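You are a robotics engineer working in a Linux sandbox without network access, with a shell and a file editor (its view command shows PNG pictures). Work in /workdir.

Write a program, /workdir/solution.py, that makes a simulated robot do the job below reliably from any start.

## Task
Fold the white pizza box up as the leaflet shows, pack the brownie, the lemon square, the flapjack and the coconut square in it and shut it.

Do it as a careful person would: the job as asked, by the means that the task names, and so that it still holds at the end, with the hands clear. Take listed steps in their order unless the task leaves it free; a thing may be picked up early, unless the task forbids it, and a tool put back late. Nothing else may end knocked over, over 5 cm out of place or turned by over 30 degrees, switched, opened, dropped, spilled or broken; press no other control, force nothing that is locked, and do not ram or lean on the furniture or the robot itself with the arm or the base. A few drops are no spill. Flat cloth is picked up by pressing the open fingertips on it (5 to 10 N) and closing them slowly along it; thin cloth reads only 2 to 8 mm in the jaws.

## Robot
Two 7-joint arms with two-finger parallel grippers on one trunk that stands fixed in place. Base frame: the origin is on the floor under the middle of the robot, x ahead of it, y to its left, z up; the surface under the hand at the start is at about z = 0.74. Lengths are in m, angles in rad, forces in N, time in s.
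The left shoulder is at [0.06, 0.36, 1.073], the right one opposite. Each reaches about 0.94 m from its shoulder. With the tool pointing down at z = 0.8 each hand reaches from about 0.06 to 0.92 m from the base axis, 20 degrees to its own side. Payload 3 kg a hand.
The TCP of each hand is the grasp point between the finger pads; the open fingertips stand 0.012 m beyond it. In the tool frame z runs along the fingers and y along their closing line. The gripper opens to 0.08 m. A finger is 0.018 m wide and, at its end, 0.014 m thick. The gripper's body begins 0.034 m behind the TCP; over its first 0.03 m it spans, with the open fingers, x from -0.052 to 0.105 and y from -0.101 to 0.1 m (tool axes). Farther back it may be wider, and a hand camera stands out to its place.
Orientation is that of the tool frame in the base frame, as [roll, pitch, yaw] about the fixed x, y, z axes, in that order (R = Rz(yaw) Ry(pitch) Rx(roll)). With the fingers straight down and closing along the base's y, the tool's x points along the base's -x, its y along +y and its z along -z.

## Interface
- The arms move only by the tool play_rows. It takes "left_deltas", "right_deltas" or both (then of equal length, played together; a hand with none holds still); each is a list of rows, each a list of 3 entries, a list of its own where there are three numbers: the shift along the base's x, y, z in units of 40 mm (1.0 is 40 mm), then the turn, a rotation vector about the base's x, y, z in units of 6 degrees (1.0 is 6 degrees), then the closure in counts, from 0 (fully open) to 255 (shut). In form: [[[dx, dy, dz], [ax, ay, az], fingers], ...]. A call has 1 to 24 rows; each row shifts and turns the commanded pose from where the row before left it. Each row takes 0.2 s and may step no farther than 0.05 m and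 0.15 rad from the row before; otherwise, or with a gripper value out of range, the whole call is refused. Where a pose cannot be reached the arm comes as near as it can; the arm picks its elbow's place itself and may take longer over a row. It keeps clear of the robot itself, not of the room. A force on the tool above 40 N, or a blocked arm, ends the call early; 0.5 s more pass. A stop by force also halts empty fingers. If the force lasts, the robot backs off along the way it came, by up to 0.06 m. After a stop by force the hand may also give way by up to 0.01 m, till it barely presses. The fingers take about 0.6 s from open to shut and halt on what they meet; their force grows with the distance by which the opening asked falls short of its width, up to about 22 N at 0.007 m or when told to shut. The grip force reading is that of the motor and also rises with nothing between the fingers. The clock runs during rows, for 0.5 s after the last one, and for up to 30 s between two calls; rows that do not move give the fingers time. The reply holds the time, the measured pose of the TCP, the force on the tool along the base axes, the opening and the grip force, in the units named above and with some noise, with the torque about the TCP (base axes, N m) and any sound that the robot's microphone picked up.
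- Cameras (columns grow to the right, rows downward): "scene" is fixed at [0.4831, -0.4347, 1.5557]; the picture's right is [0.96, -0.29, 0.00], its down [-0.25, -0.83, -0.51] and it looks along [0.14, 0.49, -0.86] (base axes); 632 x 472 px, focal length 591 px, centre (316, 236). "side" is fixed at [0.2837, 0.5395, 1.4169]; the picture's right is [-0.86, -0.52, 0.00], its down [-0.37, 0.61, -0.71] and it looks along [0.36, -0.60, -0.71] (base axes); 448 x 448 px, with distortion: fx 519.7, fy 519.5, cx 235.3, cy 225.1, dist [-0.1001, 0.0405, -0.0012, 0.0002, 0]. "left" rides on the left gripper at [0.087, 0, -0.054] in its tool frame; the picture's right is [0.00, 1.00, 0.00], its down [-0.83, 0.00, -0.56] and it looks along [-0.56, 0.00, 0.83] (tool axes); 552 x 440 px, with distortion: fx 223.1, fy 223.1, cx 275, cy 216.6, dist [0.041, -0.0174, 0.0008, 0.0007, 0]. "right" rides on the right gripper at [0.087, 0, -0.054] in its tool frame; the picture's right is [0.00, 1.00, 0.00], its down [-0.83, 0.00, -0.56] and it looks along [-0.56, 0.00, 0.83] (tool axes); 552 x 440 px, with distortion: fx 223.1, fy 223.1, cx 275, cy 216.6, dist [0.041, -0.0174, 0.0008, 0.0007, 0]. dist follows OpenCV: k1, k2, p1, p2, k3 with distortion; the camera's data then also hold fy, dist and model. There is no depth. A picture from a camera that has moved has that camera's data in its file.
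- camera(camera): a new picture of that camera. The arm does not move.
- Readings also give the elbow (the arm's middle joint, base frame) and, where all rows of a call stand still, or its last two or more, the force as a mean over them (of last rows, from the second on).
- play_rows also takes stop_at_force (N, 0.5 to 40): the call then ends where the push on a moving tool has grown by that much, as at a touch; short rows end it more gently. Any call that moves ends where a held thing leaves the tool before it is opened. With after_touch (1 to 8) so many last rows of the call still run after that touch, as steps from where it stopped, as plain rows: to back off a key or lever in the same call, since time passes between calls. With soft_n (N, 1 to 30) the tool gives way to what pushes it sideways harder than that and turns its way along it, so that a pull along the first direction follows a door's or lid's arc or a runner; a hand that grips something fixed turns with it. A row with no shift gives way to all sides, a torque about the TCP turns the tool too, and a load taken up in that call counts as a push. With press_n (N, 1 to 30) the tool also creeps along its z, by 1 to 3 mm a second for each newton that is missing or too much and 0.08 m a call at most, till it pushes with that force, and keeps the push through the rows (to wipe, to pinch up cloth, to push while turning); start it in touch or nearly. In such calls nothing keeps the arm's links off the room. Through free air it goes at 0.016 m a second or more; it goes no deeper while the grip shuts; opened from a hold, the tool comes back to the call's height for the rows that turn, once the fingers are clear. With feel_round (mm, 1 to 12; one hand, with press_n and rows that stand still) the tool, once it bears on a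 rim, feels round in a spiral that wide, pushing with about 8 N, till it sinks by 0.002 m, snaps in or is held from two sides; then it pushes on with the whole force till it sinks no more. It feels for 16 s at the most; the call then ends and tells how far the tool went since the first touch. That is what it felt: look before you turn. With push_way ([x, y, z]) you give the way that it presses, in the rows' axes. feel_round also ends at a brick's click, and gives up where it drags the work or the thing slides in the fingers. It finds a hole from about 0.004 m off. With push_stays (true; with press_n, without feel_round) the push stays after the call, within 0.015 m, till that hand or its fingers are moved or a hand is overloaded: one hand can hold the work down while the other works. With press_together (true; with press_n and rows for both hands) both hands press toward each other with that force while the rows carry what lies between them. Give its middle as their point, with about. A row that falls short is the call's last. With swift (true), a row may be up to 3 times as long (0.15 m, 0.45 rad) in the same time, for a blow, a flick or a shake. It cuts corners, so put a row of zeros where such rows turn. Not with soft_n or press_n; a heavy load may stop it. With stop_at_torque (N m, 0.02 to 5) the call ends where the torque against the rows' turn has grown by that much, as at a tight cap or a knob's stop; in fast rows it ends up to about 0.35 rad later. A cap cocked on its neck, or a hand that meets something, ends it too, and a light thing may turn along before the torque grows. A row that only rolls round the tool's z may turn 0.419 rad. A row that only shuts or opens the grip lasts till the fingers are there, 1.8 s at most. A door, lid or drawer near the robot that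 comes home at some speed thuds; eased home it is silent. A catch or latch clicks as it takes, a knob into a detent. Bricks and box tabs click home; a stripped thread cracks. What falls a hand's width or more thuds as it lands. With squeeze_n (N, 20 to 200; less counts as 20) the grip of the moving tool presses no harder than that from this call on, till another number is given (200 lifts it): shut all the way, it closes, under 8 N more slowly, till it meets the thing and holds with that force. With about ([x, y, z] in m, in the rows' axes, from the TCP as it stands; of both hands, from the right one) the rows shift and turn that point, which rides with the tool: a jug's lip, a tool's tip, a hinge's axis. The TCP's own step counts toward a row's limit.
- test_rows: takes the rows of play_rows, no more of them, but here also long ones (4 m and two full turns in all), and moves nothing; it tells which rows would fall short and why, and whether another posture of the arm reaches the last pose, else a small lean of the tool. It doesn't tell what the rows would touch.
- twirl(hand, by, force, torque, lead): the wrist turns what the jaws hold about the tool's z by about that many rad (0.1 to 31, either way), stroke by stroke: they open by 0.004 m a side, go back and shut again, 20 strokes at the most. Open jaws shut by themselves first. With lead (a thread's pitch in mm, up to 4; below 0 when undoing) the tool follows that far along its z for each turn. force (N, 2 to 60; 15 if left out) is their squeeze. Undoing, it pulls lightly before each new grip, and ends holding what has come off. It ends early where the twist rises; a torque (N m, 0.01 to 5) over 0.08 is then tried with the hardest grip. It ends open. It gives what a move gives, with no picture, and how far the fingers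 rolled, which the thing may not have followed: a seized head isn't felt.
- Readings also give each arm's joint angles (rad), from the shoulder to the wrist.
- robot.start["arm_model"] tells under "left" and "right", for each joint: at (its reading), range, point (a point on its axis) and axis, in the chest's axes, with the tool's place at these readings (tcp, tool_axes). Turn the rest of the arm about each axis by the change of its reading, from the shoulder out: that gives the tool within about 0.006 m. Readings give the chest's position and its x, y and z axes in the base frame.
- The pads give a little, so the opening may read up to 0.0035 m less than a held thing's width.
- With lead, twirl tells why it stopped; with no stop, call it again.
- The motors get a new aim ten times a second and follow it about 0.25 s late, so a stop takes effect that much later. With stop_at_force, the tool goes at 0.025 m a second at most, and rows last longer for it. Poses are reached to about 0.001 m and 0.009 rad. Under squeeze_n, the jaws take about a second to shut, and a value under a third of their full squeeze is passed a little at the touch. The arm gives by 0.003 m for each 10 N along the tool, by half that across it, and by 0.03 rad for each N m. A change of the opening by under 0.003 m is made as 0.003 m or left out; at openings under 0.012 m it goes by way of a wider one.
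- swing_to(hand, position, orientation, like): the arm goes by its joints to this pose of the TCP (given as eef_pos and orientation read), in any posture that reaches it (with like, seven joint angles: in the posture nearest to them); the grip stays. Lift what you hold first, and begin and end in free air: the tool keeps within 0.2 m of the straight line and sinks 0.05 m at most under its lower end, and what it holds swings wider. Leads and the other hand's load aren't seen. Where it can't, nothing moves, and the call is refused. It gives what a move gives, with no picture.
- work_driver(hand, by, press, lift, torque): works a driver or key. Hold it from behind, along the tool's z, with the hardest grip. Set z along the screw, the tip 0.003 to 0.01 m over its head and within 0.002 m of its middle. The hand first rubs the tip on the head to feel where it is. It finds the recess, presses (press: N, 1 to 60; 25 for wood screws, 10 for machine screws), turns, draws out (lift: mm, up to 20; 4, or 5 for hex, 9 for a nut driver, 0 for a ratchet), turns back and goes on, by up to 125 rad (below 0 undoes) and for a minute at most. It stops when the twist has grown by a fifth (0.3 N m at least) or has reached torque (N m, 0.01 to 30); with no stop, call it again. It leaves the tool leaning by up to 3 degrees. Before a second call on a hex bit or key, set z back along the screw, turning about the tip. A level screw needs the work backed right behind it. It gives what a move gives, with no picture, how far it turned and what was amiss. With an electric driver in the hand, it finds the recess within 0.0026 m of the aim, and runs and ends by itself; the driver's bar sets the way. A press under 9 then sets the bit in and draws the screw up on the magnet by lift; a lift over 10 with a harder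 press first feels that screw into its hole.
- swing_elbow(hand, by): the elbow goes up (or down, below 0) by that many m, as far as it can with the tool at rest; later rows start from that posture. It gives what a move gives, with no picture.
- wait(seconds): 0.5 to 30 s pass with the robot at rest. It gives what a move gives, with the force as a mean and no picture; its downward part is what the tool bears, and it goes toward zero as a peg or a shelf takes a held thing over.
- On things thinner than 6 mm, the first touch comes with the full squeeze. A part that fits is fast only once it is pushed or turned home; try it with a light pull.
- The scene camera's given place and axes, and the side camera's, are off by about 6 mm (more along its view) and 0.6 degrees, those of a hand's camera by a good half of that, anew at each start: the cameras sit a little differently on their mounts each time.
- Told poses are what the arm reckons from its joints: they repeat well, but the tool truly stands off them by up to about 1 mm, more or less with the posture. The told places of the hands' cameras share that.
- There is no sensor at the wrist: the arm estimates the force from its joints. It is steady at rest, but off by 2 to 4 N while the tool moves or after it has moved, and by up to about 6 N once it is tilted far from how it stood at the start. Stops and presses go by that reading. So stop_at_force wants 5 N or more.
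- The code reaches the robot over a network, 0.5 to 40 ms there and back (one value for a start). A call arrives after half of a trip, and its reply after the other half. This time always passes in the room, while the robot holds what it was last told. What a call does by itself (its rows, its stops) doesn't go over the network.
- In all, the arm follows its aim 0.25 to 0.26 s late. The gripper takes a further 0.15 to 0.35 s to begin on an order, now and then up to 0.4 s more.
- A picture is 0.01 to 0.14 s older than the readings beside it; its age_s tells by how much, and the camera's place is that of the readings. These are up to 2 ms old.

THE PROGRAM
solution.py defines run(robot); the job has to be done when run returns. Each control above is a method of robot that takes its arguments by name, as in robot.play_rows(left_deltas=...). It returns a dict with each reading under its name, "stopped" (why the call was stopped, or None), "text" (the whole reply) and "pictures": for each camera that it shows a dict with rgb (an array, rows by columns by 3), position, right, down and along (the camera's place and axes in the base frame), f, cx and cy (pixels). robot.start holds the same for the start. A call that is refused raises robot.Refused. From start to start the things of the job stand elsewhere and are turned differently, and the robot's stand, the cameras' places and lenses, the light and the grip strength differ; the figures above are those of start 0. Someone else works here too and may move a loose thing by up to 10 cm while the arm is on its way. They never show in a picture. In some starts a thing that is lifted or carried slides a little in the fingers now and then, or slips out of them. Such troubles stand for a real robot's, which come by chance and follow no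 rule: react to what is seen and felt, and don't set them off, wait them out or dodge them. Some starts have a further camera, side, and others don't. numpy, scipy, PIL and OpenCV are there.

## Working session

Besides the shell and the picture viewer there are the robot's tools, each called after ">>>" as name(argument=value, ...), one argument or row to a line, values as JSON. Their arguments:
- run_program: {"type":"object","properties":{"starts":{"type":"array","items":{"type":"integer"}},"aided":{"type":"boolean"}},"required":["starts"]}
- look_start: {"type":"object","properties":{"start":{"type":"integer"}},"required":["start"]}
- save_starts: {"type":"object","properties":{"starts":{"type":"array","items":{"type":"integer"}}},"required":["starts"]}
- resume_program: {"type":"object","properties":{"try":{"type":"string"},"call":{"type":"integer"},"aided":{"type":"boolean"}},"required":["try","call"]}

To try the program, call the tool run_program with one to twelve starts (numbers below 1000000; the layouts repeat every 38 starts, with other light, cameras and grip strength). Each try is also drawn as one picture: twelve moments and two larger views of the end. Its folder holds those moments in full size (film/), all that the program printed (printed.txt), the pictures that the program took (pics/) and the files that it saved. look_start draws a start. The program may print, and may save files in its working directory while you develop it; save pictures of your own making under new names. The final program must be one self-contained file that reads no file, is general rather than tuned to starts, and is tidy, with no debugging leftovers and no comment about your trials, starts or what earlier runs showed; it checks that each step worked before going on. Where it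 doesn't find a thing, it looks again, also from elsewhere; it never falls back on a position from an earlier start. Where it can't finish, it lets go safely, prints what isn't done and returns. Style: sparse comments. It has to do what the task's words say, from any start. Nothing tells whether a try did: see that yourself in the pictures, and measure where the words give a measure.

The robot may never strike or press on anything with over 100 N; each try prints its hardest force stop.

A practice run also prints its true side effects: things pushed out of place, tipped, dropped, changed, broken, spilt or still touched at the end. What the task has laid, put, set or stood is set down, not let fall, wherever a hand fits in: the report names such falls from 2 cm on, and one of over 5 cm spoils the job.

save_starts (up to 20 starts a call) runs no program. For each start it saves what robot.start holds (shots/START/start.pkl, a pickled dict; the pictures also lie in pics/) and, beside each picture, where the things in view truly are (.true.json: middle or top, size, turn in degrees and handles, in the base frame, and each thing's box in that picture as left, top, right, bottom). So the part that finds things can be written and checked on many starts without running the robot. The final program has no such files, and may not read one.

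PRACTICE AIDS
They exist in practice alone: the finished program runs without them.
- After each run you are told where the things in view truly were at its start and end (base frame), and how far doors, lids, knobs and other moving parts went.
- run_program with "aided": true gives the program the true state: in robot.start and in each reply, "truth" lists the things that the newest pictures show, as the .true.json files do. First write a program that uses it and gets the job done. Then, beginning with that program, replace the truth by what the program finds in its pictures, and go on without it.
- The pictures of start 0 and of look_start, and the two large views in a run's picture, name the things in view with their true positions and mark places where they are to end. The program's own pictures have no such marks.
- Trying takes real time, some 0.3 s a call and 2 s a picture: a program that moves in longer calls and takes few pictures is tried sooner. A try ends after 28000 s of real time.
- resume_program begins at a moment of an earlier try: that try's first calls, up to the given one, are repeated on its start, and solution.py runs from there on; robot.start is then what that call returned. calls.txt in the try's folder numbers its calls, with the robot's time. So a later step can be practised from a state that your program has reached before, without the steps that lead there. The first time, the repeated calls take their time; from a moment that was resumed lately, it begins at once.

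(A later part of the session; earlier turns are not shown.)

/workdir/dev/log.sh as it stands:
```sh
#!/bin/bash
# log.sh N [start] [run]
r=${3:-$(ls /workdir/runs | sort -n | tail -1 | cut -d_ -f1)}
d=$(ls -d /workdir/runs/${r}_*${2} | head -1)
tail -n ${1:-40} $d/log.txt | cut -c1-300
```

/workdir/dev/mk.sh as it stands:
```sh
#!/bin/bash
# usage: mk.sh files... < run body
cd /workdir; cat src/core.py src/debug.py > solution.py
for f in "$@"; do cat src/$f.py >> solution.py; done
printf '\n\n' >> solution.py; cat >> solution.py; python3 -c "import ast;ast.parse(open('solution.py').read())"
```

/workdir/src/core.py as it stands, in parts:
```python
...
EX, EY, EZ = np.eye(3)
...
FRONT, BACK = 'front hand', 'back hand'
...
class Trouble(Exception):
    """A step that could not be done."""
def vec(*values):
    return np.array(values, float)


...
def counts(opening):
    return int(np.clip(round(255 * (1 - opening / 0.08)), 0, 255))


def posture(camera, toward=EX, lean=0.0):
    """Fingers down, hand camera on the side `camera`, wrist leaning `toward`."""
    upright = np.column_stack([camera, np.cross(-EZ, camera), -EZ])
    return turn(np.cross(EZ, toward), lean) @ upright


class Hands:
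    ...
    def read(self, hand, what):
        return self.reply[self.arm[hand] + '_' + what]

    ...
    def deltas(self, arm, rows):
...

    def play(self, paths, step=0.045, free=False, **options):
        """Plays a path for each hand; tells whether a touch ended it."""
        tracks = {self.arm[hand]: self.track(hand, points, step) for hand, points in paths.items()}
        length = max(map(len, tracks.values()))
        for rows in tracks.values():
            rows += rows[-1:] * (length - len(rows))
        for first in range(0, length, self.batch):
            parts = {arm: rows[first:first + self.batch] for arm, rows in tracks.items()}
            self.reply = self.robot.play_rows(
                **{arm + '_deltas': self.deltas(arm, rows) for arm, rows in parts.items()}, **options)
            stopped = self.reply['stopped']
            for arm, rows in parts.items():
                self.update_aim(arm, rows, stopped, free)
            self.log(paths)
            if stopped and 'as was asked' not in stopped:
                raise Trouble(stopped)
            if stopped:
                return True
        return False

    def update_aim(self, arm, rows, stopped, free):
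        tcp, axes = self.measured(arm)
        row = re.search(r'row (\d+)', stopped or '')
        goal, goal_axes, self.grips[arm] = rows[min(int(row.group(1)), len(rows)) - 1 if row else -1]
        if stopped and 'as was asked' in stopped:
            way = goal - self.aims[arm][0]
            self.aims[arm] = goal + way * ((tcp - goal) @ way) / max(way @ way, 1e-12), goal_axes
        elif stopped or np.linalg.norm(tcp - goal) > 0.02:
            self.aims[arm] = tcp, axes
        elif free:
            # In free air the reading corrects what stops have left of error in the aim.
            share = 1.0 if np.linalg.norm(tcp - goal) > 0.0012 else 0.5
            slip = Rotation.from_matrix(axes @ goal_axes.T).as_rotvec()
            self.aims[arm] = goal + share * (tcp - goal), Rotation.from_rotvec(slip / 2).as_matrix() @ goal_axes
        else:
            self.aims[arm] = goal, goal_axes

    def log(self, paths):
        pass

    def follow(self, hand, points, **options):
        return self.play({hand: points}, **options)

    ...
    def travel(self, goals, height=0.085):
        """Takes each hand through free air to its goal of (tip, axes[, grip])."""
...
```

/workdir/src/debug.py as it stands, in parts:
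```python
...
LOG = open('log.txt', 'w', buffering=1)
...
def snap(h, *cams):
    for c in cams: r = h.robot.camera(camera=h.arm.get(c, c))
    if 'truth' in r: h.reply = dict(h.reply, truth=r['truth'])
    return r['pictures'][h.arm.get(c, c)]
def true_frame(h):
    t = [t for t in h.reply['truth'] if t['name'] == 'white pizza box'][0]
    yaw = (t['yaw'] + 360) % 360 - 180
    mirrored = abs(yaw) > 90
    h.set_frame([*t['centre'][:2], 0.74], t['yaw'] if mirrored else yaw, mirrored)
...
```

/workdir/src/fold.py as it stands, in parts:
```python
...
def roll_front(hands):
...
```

```bash
cd /workdir; dev/log.sh 200 | cut -c1-220; python3 dev/last.py - 4 -7: - 480
```

```text
1 72s  B[   0.6 -149.5   11.4] e[0.3 0.3 0.2] F[-0.1 -0.  -0.5] o80.0 F[139.7  82.9  90.5] e[-0.1 -0.   0.3] F[ 0.1 -0.9  1.8] o0.0    box[0 0 2] 179 t0 fEF=91 bEF=94 bEN=91 
2 73s hold_down B[   0.5 -149.5    3.8] e[0.2 0.3 0.6] F[-0.4 -0.1  3.4] o79.8 (f z90.5 Fz2)    box[0 0 2] 179 t0 fEF=91 bEF=94 bEN=91 
3 74s press/hold_down B[   1.  -149.3    3.5] e[0.7 0.5 0.3] F[-6.6 -3.7 27.8] o79.8 (f z90.8 Fz2)    box[0 0 1] 179 t0 fEF=91 bEF=94 bEN=91 
6 75s push_side F[145.   82.8  51.5] e[-0.1 -0.1  0.4] F[-0.6 -1.9 -1.4] o0.0 (b z3.5 Fz27)    box[0 0 2] 179 t0 fEF=91 bEF=94 bEN=91 
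7 76s push_side F[126.7  83.6  55.8] e[1.1 0.6 0.4] F[ 3.6  0.4 -2.2] o0.0 (b z3.5 Fz28)    box[0 1 2] 179 t0 fEF=91 sideF=12 bEF=94 bEN=91 
8 77s push_side F[103.8  83.4  64.1] e[1.7 0.4 2.6] F[ 4.1 -0.9  1.2] o0.0 (b z3.5 Fz26)    box[-1  1  2] 179 t0 fEF=92 sideF=31 bEF=94 bEN=91 
9 78s push_side F[76.3 82.6 62.4] e[ 0.3 -0.4  5.1] F[ 1.1 -1.1  6.2] o0.0 (b z3.5 Fz26)    box[-1  1  1] 179 t0 fEF=93 sideF=56 bEF=94 bEN=91 
10 79s push_side F[50.4 82.  51.9] e[-0.4 -1.   5.7] F[-3.2 -0.9 10.2] o0.0 (b z3.5 Fz27)    box[-1  1  1] 179 t0 fEF=94 bEF=94 sideF=82 
11 80s push_side F[42.5 81.5 46.3] e[-1.2 -1.5  5.5] F[-3.4 -2.1  9.2] o0.0 (b z3.5 Fz27)    box[-1  1  1] 179 t0 fEF=94 bEF=94 sideF=91 
12 81s press/push_side F[42.4 81.4 45.8] e[-1.3 -1.6  5. ] F[-6.7 -1.2 14.2] o0.0 (b z3.5 Fz29)    box[-1  1  1] 179 t0 fEF=94 bEF=94 sideF=92 
# 13 far box[-1  1  1] 179 t0 fEF=94 bEF=94 sideF=92 
14 85s push_side F[-144.    84.8   51.8] e[ 0. -0.  0.] F[-2.  -0.8  0. ] o0.0 (b z3.5 Fz29)    box[-1  1  2] 179 t0 fEN=91 bEF=94 bEN=91 
15 86s push_side F[-145.4   83.1   50.2] e[-0.1  0.  -0.2] F[-0.3  0.2 -0.2] o0.0 (b z3.5 Fz27)    box[-1  1  2] 179 t0 fEN=91 bEF=94 bEN=91 
16 89s push_side F[-41.7  82.3  46.3] e[ 2.  -0.7  5.5] F[-1.4 -0.1 12. ] o0.0 (b z3.5 Fz28)    box[3 1 1] 178 t0 fEN=93 bEN=91 sideN=92 bEF=93 
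17 90s press/push_side F[-41.7  82.3  46.2] e[ 2.  -0.7  5.4] F[-2.   0.7 16.5] o0.0 (b z3.5 Fz28)    box[3 1 1] 178 t0 fEN=93 bEN=91 sideN=92 bEF=93 
# 17 near box[3 1 1] 178 t0 fEN=93 bEN=91 sideN=92 bEF=93 
18 91s push_side B[  -0.2 -150.    59. ] e[-0.  0.  0.] F[ 1.   0.7 -0.9] o80.0 (f z46.2 Fz16)    box[3 1 1] 178 t0 fEN=93 sideN=92 bEN=91 bEF=93 fEF=91 
19 92s push_side B[  26.6 -116.7   90.1] e[ 0.2 -0.3  0.1] F[-0.3  1.3 -1.3] o80.0 (f z46.2 Fz16)    box[3 1 1] 178 t0 fEN=93 bEF=93 sideN=92 bEN=91 fEF=91 
20 94s push_side B[ 51.3 -82.6  67. ] e[ 0.   0.2 -0.1] F[ 1.  -0.2  0.2] o80.0 (f z46.2 Fz16)    box[3 1 1] 178 t0 fEN=93 bEF=93 sideN=92 sideF=50 bEN=91 fEF=91 
21 95s push_side B[ 40.7 -83.5  58.6] e[-0.4 -0.5  1.1] F[ 2.1 -0.1  1.2] o80.0 (f z46.2 Fz16)    box[3 1 1] 178 t0 fEN=93 bEF=95 sideN=92 bEN=91 sideF=58 fEF=91 
22 96s push_side B[ 26.5 -83.3  55.4] e[ 0.3 -0.3  1.1] F[1.  0.3 4.5] o80.0 (f z46.2 Fz16)    box[3 1 1] 178 t0 fEN=93 bEF=94 bEN=91 sideN=92 fEF=91 sideF=73 
23 97s push_side B[ 12.3 -83.9  49.6] e[ 0.3 -0.9  0.5] F[1.6 0.5 1.7] o80.0 (f z46.2 Fz17)    box[3 1 1] 178 t0 fEN=93 bEF=93 bEN=91 sideN=92 fEF=91 sideF=87 
24 98s push_side B[  3.6 -83.7  46.8] e[ 3.9 -0.7  6. ] F[ 8.3  0.7 11.4] o78.9 (f z46.2 Fz16)    box[1 0 1] 177 t0 fEN=93 bEF=97 bEN=91 sideN=92 fEF=91 sideF=92 
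25 99s press/push_side B[  3.7 -83.2  46.5] e[ 4.  -0.2  5.7] F[ 2.2 -2.7 27.1] o78.9 (f z46.2 Fz15)    box[1 0 1] 177 t0 fEN=93 bEF=98 bEN=92 sideN=92 fEF=91 sideF=92 
26 99s press/push_side B[  3.7 -83.1  46.4] e[ 4.  -0.1  5.6] F[ 2.7 -1.1 28.6] o78.9 (f z46.2 Fz15)    box[1 0 1] 177 t0 fEN=93 bEF=98 bEN=92 sideN=92 fEF=91 sideF=92 
31 102s  F[ -2.4 170.3 101.3] e[ 0. -0.  0.] F[-0.3 -1.7 -1.6] o0.0 (b z46.5 Fz30)    box[1 0 1] 177 t0 bEF=99 bEN=93 sideF=92 sideN=92 fEN=93 fEF=91 
32 103s  F[  0.5 170.3 100.2] e[0.3 0.2 0.1] F[ 0.7 -1.8 -0.9] o0.0 (b z46.5 Fz29)    box[1 0 1] 177 t0 bEF=99 bEN=93 sideF=92 sideN=92 fEN=93 fEF=91 
# 35 end box[1 0 1] 177 t0 bEF=99 bEN=93 sideF=92 sideN=92 fEN=93 fEF=91 
```

```bash
cd /workdir; tail -2 runs/020_start29/calls.txt; dev/mk.sh fold <<'EOF'
@guarded
def run(h):
    snap(h,FRONT)
    roll_front(h)
    snap(h,'side',FRONT,BACK,'scene')
EOF
```

```text
77 103.3 s camera
78 103.3 s camera
```

>>> resume_program(
  try="020_start29",
  call=78,
  aided=true,
)

```text
start 29: the program ran to its end; ended at 121 s after 15 calls; force stops 0; side effects: bake box front is still touched; bake box inner is still touched; bake box right back ear is still touched; bake box left back ear is still touched; picture: runs/021_start29/film.png
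truly, at the start (base frame, m): white pizza box middle [0.607, 0.027, 0.741], turned 179.0 degrees; brownie middle [0.798, 0.124, 0.759], turned -93.0 degrees; white pizza box inside top [0.607, 0.026, 0.743], turned 179.0 degrees; lemon square middle [0.795, 0.042, 0.759], turned -90.0 degrees; flapjack middle [0.793, -0.04, 0.759], turned -95.0 degrees; coconut square middle [0.79, -0.121, 0.759], turned -91.0 degrees; white pizza box lid middle [0.602, -0.189, 0.741], turned to 0.0 degrees (shut 90.0, open 0.0); blue lolly stick middle [0.563, 0.377, 0.797], turned -90.0 degrees; white pizza box lid flap middle [0.6, -0.29, 0.741], turned to 0.0 degrees (shut 90.0, open 0.0); purple lolly stick middle [0.638, 0.377, 0.797], turned -90.0 degrees; white pizza box left lid wing middle [0.698, -0.194, 0.741], turned to 0.0 degrees (shut 90.0, open 0.0); white pizza box right lid wing middle [0.506, -0.19, 0.741], turned to 0.0 degrees (shut 90.0, open 0.0); green lolly stick middle [0.713, 0.377, 0.797], turned -90.0 degrees; white pizza box back wall middle [0.604, -0.083, 0.741], turned to -0.0 degrees (shut 90.0, open 0.0); orange lolly stick middle [0.563, 0.453, 0.797], turned -90.0 degrees; yellow lolly stick middle [0.638, 0.453, 0.797], turned -90.0 degrees
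truly, at the end (base frame, m): white pizza box middle [0.61, 0.026, 0.741], turned 177.0 degrees; brownie middle [0.798, 0.124, 0.759], turned -93.0 degrees; white pizza box inside top [0.61, 0.025, 0.743], turned 177.0 degrees; lemon square middle [0.795, 0.042, 0.759], turned -90.0 degrees; flapjack middle [0.793, -0.04, 0.759], turned -95.0 degrees; coconut square middle [0.79, -0.121, 0.759], turned -91.0 degrees; white pizza box inner wall middle [0.614, 0.101, 0.769], turned to 100.1 degrees (shut 90.0, open 0.0); white pizza box front wall middle [0.614, 0.113, 0.766], turned to 90.3 degrees (shut 90.0, open 0.0); white pizza box wall top middle [0.614, 0.109, 0.791], turned to 66.2 degrees (shut 90.0, open 0.0); white pizza box left front ear middle [0.666, 0.106, 0.765], turned to 90.9 degrees (shut 90.0, open 0.0); white pizza box right front ear middle [0.563, 0.112, 0.765], turned to 90.9 degrees (shut 90.0, open 0.0); white pizza box left back ear middle [0.66, -0.054, 0.764], turned to 101.1 degrees (shut 90.0, open 0.0); white pizza box back wall middle [0.604, -0.084, 0.742], turned to 0.5 degrees (shut 90.0, open 0.0); white pizza box right back ear middle [0.552, -0.052, 0.764], turned to 94.7 degrees (shut 90.0, open 0.0); white pizza box left side middle [0.691, 0.022, 0.766], turned to 91.8 degrees (shut 90.0, open 0.0); white pizza box right side middle [0.529, 0.03, 0.766], turned to 91.8 degrees (shut 90.0, open 0.0)
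truly, parts that move: white pizza box lid turns from 90 (shut) to 0 (open) degrees: 0 at the start, -0.3 to 0.1 on the way, -0.3 at the end; white pizza box lid flap turns from 90 (shut) to 0 (open) degrees: 0 at the start, 0 to 0 on the way, 0 at the end; white pizza box left lid wing turns from 90 (shut) to 0 (open) degrees: 0 at the start, 0 to 0.3 on the way, 0.3 at the end; white pizza box right lid wing turns from 90 (shut) to 0 (open) degrees: 0 at the start, 0 to 0.3 on the way, 0.3 at the end; white pizza box back wall turns from 90 (shut) to 0 (open) degrees: -0 at the start, -0.1 to 0.5 on the way, 0.5 at the end; white pizza box left front ear turns from 90 (shut) to 0 (open) degrees: 90.9 at the start, 90.9 to 94.5 on the way, 90.9 at the end; white pizza box left back ear turns from 90 (shut) to 0 (open) degrees: 93.5 at the start, 93.1 to 101.1 on the way, 101.1 at the end; white pizza box right back ear turns from 90 (shut) to 0 (open) degrees: 91.2 at the start, 91.1 to 94.7 on the way, 94.7 at the end
<run_path>.Trouble: stopped in row 3 (left hand): the held thing left the tool; the commanded pose is now the measured one
```

```bash
cd /workdir; dev/log.sh 200 | cut -c1-220; python3 dev/last.py - 3 -5: - 600
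```

```text
2 104s roll_front F[ -0.3 167.2   8.9] e[-0.1  0.3 -0.2] F[-1.1 -1.9 -1.5] o49.9 (b z46.6 Fz28)    box[0 0 1] 177 t0 bEF=99 bEN=93 fEF=91 fEN=93 sideF=92 sideN=92 
# 2 released box[0 0 1] 177 t0 bEF=99 bEN=93 fEF=91 fEN=93 sideF=92 sideN=92 
3 108s lift_edge/roll_front F[  0.5 133.6  51.9] e[0.5 3.2 3.1] F[-0.6  5.7  6.4] o50.8 (b z46.6 Fz27)    box[ 0 -1  1] 177 t0 inner=47 bEF=100 top=20 bEN=94 fEF=91 fEN=93 sideF=92 sideN=92 
4 110s roll_front F[  0.5 169.8  63.3] e[ 0.5 -0.6 -0.5] F[-0.2 -1.  -1.4] o49.9 (b z46.5 Fz29)    box[ 0 -1  1] 177 t0 bEF=100 inner=18 bEN=94 top=5 fEF=91 sideF=92 fEN=93 sideN=92 
# 4 inner lifted box[ 0 -1  1] 177 t0 bEF=100 inner=18 bEN=94 top=5 fEF=91 sideF=92 fEN=93 sideN=92 
5 112s roll_front F[  0.2 225.8   4.7] e[ 0.1 -0.1  0.1] F[ 0.6 -1.7 -1.1] o34.7 (b z46.6 Fz27)    box[ 0 -1  1] 177 t0 bEF=100 inner=18 bEN=94 top=5 sideF=92 sideN=92 
6 112s roll_front F[  0.2 208.4  16. ] e[0.2 0.  0.4] F[-1.   1.5 -1.1] o34.3 (b z46.6 Fz27)    box[ 0 -1  1] 177 t0 inner=24 bEF=100 bEN=94 top=9 front=2 sideF=92 sideN=92 fEF=91 fEN=93 
7 113s roll_front F[  0.3 179.6  46.7] e[0.3 0.6 0.8] F[-0.7  1.1 -3.1] o34.5 (b z46.6 Fz27)    box[ 0 -1  1] 177 t0 inner=37 bEF=101 top=17 bEN=94 front=18 sideF=92 fEF=91 fEN=93 sideN=92 
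8 114s roll_front F[  0.5 149.1  61.8] e[ 0.5 -0.   1.2] F[-1.9  2.8  0.9] o34.3 (b z46.6 Fz27)    box[ 0 -1  1] 177 t0 inner=44 top=20 bEF=101 bEN=94 front=38 fEF=91 fEN=93 sideF=92 sideN=92 
9 115s roll_front F[  0.5 120.2  67.2] e[0.5 0.6 1.4] F[0.7 2.3 1.9] o34.5 (b z46.6 Fz27)    box[ 0 -1  1] 177 t0 inner=47 top=22 bEF=101 front=58 bEN=94 fEF=91 fEN=93 sideF=92 sideN=92 
10 116s roll_front F[ 0.3 90.6 61.8] e[ 0.3 -0.9  2. ] F[ 2.  -0.2  3.8] o35.0 (b z46.6 Fz27)    box[ 0 -1  1] 177 t0 top=22 inner=51 front=79 bEF=101 bEN=94 fEF=91 fEN=93 sideF=92 sideN=92 
11 117s roll_front F[ 0.6 74.3 51.5] e[0.6 0.3 2.5] F[-2.3  3.6  5.1] o34.5 (b z46.6 Fz27)    box[ 0 -1  1] 177 t0 top=32 inner=53 front=91 bEF=101 fEF=91 fEN=93 bEN=94 sideF=92 sideN=92 
12 118s roll_front F[ 0.8 72.2 37.5] e[ 0.8 -0.8  2.5] F[ 1.2 -1.3  3. ] o35.2 (b z46.6 Fz27)    box[ 0 -1  1] 177 t0 top=63 inner=53 front=91 fEF=91 fEN=93 bEF=101 bEN=94 sideF=92 sideN=92 
13 119s roll_front F[ 0.4 70.2 21.4] e[ 0.4 -1.8  2.4] F[-1.9 -2.2  3. ] o35.2 (b z46.7 Fz27)    box[ 0 -1  1] 177 t0 inner=71 front=90 top=66 fEF=91 fEN=91 bEF=101 bEN=94 sideF=92 sideN=92 
# 13 rolled box[ 0 -1  1] 177 t0 inner=71 front=90 top=66 fEF=91 fEN=91 bEF=101 bEN=94 sideF=92 sideN=92 
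14 120s roll_front F[-0.2 74.4 18.8] e[-0.2 -0.8 -0.2] F[-0.  -2.9 -1.2] o25.8 (b z46.6 Fz27)    box[ 0 -1  1] 177 t0 inner=86 front=90 top=66 fEF=91 fEN=91 bEF=101 bEN=95 sideF=92 sideN=92 
15 121s roll_front F[ 0. 79. 19.] e[0. 0. 0.] F[-2.5 -2.7 -1.7] o16.8 (b z46.6 Fz27) stopped in row 3 (left hand): the held thing left the tool; the commanded pose is now the measured one   box[ 0 -1  1] 177 t0 inner=100
Traceback (most recent call last):
  File "solution.py", line 249, in run
    try: f(h)
         ~^^^
  File "solution.py", line 387, in run
    roll_front(h)
    ~~~~~~~~~~^^^
  File "solution.py", line 380, in roll_front
    hands.follow(FRONT, [(vec(0, 0.0882 - max(opening, 0.0096) / 2, 0.019), posture(-EX, EY, lean), counts(opening))] * 3)
    ~~~~~~~~~~~~^^^^^^^^^^^^^^^^^^^^^^^^^^^^^^^^^^^^^^^^^^^^^^^^^^^^^^^^^^^^^^^^^^^^^^^^^^^^^^^^^^^^^^^^^^^^^^^^^^^^^^^^^^
  File "solution.py", line 157, in follow
    return self.play({hand: points}, **options)
           ~~~~~~~~~^^^^^^^^^^^^^^^^^^^^^^^^^^^
  File "solution.py", line 131, in play
    raise Trouble(stopped)
<run_path>.Trouble: stopped in row 3 (left hand): the held thing left the tool; the commanded pose is now the measured one

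# 15 end box[ 0 -1  1] 177 t0 inner=100 front=90 top=66 fEF=91 fEN=91 bEF=101 bEN=95 sideF=92 sideN=92 
```

View /workdir/pics/v.png

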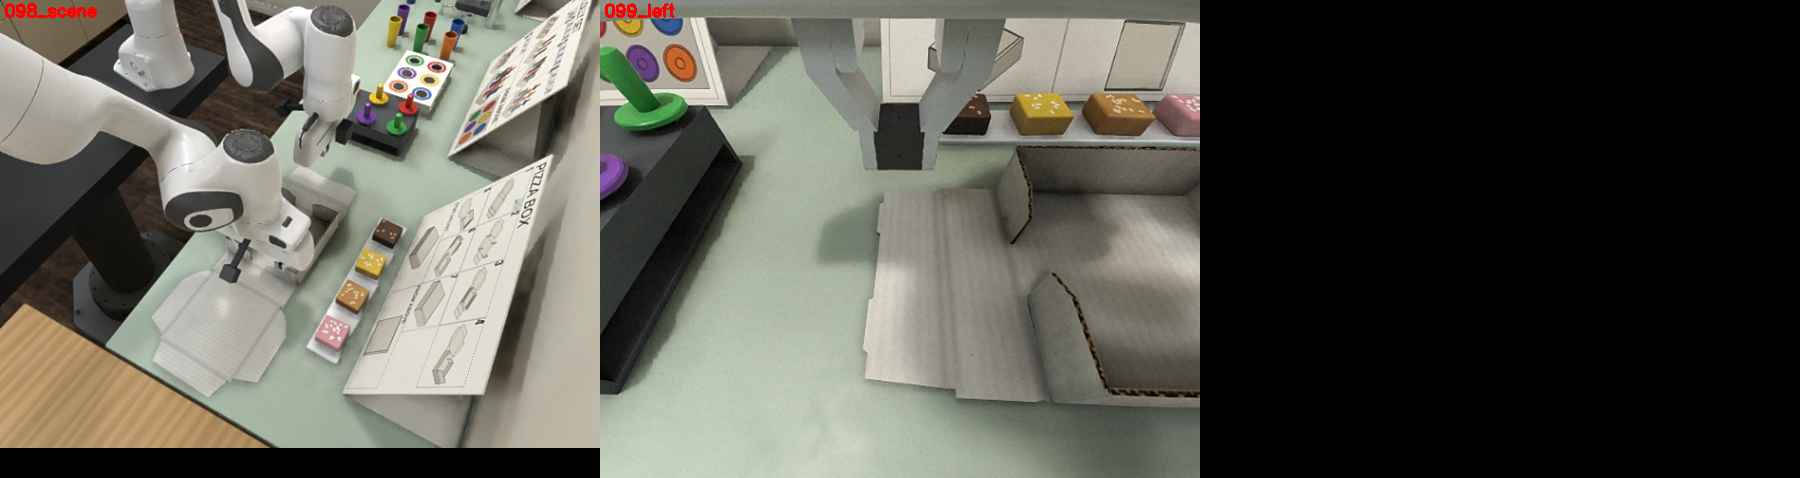

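```bash
cd /workdir; python3 - <<'EOF'
s=open('src/core.py').read()
a=s.index("        for first in range(0, length"); b=s.index("    def update_aim")
s=s[:a]+'''        first = 0
        while first < length:
            parts = {arm: rows[first:first + self.batch] for arm, rows in tracks.items()}
            self.reply = self.robot.play_rows(
                **{arm + '_deltas': self.deltas(arm, rows) for arm, rows in parts.items()}, **options)
            stopped = self.reply['stopped']
            for arm, rows in parts.items():
                self.update_aim(arm, rows, stopped, free)
            self.log(paths)
            if not stopped:
                first += self.batch
            elif 'as was asked' in stopped:
                return True
            elif 'left the tool' in stopped and not carrying:
                first += int(re.search(r'row (\\d+)', stopped).group(1))
            else:
                raise Trouble(stopped)
        return False

'''+s[b:]
s=s.replace("free=False, **options):","free=False, carrying=False, **options):")
open('src/core.py','w').write(s)
EOF
dev/mk.sh fold <<'EOF'
@guarded
def run(h):
    true_frame(h)
    for opening, lean in ((0.013, 4), (0.0095, 2), (0.006, 1)):
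        h.follow(FRONT, [(vec(0, 0.0882 - max(opening, 0.0096) / 2, 0.019), posture(-EX, EY, lean), counts(opening))] * 4)
        print({k:v for k,v in h.reply.items() if k not in ('pictures','truth','text') and 'left' not in k and 'right' not in k and 'chest' not in k}, h.read(FRONT,'grasp_force'), file=LOG)
    snap(h,FRONT)
    h.follow(FRONT, [(vec(0, 0.0834, 0.019), posture(-EX, EY, 2), counts(.03))] * 4)
    h.travel({FRONT:(vec(0,.1,.12),posture(-EX,EY,10))}, height=.1)
    snap(h,FRONT)
    h.travel({BACK:(vec(0,-.15,.12),posture(-EY))}, height=.1)
    snap(h,FRONT,BACK,'scene')
EOF
```

```text
(no output)
```

>>> resume_program(
  try="021_start29",
  call=93,
  aided=true,
)

```text
start 29: the program ran to its end; ended at 130 s after 12 calls; force stops 0; side effects: none; picture: runs/022_start29/film.png
truly, at the start (base frame, m): white pizza box middle [0.607, 0.027, 0.741], turned 179.0 degrees; brownie middle [0.798, 0.124, 0.759], turned -93.0 degrees; white pizza box inside top [0.607, 0.026, 0.743], turned 179.0 degrees; lemon square middle [0.795, 0.042, 0.759], turned -90.0 degrees; flapjack middle [0.793, -0.04, 0.759], turned -95.0 degrees; coconut square middle [0.79, -0.121, 0.759], turned -91.0 degrees; white pizza box lid middle [0.602, -0.189, 0.741], turned to 0.0 degrees (shut 90.0, open 0.0); blue lolly stick middle [0.563, 0.377, 0.797], turned -90.0 degrees; white pizza box lid flap middle [0.6, -0.29, 0.741], turned to 0.0 degrees (shut 90.0, open 0.0); purple lolly stick middle [0.638, 0.377, 0.797], turned -90.0 degrees; white pizza box left lid wing middle [0.698, -0.194, 0.741], turned to 0.0 degrees (shut 90.0, open 0.0); white pizza box right lid wing middle [0.506, -0.19, 0.741], turned to 0.0 degrees (shut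 90.0, open 0.0); green lolly stick middle [0.713, 0.377, 0.797], turned -90.0 degrees; white pizza box back wall middle [0.604, -0.083, 0.741], turned to -0.0 degrees (shut 90.0, open 0.0); orange lolly stick middle [0.563, 0.453, 0.797], turned -90.0 degrees; yellow lolly stick middle [0.638, 0.453, 0.797], turned -90.0 degrees
truly, at the end (base frame, m): white pizza box middle [0.608, 0.027, 0.741], turned 177.0 degrees; brownie middle [0.798, 0.124, 0.759], turned -93.0 degrees; white pizza box inside top [0.608, 0.025, 0.743], turned 177.0 degrees; lemon square middle [0.795, 0.042, 0.759], turned -90.0 degrees; flapjack middle [0.793, -0.04, 0.759], turned -95.0 degrees; coconut square middle [0.79, -0.121, 0.759], turned -91.0 degrees; white pizza box inner wall middle [0.613, 0.125, 0.798], turned to 60.2 degrees (shut 90.0, open 0.0); white pizza box wall top middle [0.614, 0.144, 0.782], turned to 35.5 degrees (shut 90.0, open 0.0); white pizza box front wall middle [0.613, 0.129, 0.76], turned to 50.1 degrees (shut 90.0, open 0.0); white pizza box left front ear middle [0.684, 0.106, 0.778], turned to 89.7 degrees (shut 90.0, open 0.0); white pizza box right front ear middle [0.541, 0.114, 0.778], turned to 89.9 degrees (shut 90.0, open 0.0); white pizza box back wall middle [0.602, -0.084, 0.742], turned to 0.0 degrees (shut 90.0, open 0.0); white pizza box left back ear middle [0.677, -0.059, 0.777], turned to 93.7 degrees (shut 90.0, open 0.0); white pizza box right back ear middle [0.53, -0.052, 0.777], turned to 91.3 degrees (shut 90.0, open 0.0); white pizza box lid middle [0.597, -0.189, 0.742], turned to -0.0 degrees (shut 90.0, open 0.0); white pizza box left lid wing middle [0.692, -0.198, 0.742], turned to 0.3 degrees (shut 90.0, open 0.0)
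truly, parts that move: white pizza box lid turns from 90 (shut) to 0 (open) degrees: 0 at the start, -0.3 to 0 on the way, -0 at the end; white pizza box lid flap turns from 90 (shut) to 0 (open) degrees: 0 at the start, 0 to 0 on the way, 0 at the end; white pizza box left lid wing turns from 90 (shut) to 0 (open) degrees: 0 at the start, 0 to 0.3 on the way, 0.3 at the end; white pizza box right lid wing turns from 90 (shut) to 0 (open) degrees: 0 at the start, 0 to 0.3 on the way, 0.3 at the end; white pizza box back wall turns from 90 (shut) to 0 (open) degrees: -0 at the start, -0 to 0.5 on the way, 0 at the end; white pizza box left back ear turns from 90 (shut) to 0 (open) degrees: 98.6 at the start, 93.7 to 102.6 on the way, 93.7 at the end; white pizza box right back ear turns from 90 (shut) to 0 (open) degrees: 92.8 at the start, 91.3 to 96 on the way, 91.3 at the end; white pizza box inner wall turns from 90 (shut) to 0 (open) degrees: -0 at the start, -0 to 113.8 on the way, 60.2 at the end
```

```bash
cd /workdir; dev/log.sh 200 | cut -c1-320; python3 dev/last.py - 3 -5: - 600
```

```text
1 122s  F[-0.1 81.8 19.2] e[-0.1  0.1  0.2] F[-1.9 -0.7 -1.6] o12.9 (b z46.7 Fz27)    box[0 0 1] 177 t0 inner=107 front=90 top=66 fEF=91 fEN=91 bEF=101 bEN=95 sideF=92 sideN=92 
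{'stopped': None, 't': 122.3} 2.5
2 124s  F[ 0.1 83.6 19.4] e[0. 0. 0.] F[ 1.9 -1.5 -0.6] o9.2 (b z46.7 Fz27) stopped in row 4 (left hand): the held thing left the tool; the commanded pose is now the measured one   box[0 0 1] 177 t0 inner=114 front=90 top=66 fEF=90 fEN=90 bEF=101 bEN=95 sideF=92 sideN=92 
{'stopped': 'stopped in row 4 (left hand): the held thing left the tool; the commanded pose is now the measured one', 't': 123.5} 22.2
3 125s  F[ 0.  83.7 19.4] e[0.  0.3 0.4] F[-0.1 -0.9  1.6] o9.2 (b z46.7 Fz27)    box[0 0 1] 177 t0 inner=114 front=90 top=66 fEF=90 fEN=90 bEF=101 bEN=95 sideF=92 sideN=92 
{'stopped': None, 't': 124.8} 13.3
5 126s  F[-0.7 83.  18.5] e[-0.7 -0.4 -0.5] F[-1.2 -2.8 -0.1] o30.6 (b z46.7 Fz27)    box[0 0 1] 177 t0 front=89 inner=101 top=59 fEN=90 fEF=90 bEF=101 bEN=95 sideN=92 sideF=92 
6 127s  F[ -0.2 100.  120. ] e[-0.1 -0.  -0. ] F[-0.1 -1.1  0.1] o30.1 (b z46.5 Fz28)    box[0 0 1] 177 t0 bEF=103 bEN=96 inner=62 top=37 front=51 sideF=92 fEF=90 fEN=90 sideN=92 
8 129s  B[  -3.2 -151.2  119.6] e[-0. -0.  0.] F[-1.6  1.  -0.9] o80.0 (f z119.8 Fz-1)    box[-2  1  1] 177 t0 inner=60 top=36 front=50 fEF=90 fEN=90 bEN=91 bEF=94 
9 130s  B[  -0.3 -150.   121. ] e[-0.2  0.   0.5] F[-0.3  0.1  0.2] o80.0 (f z119.9 Fz-2)    box[-2  1  1] 177 t0 inner=60 top=36 front=50 fEF=90 fEN=90 bEF=94 bEN=91 
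# 12 end box[-2  1  1] 177 t0 inner=60 top=36 front=50 fEF=90 fEN=90 bEF=94 bEN=91 
```

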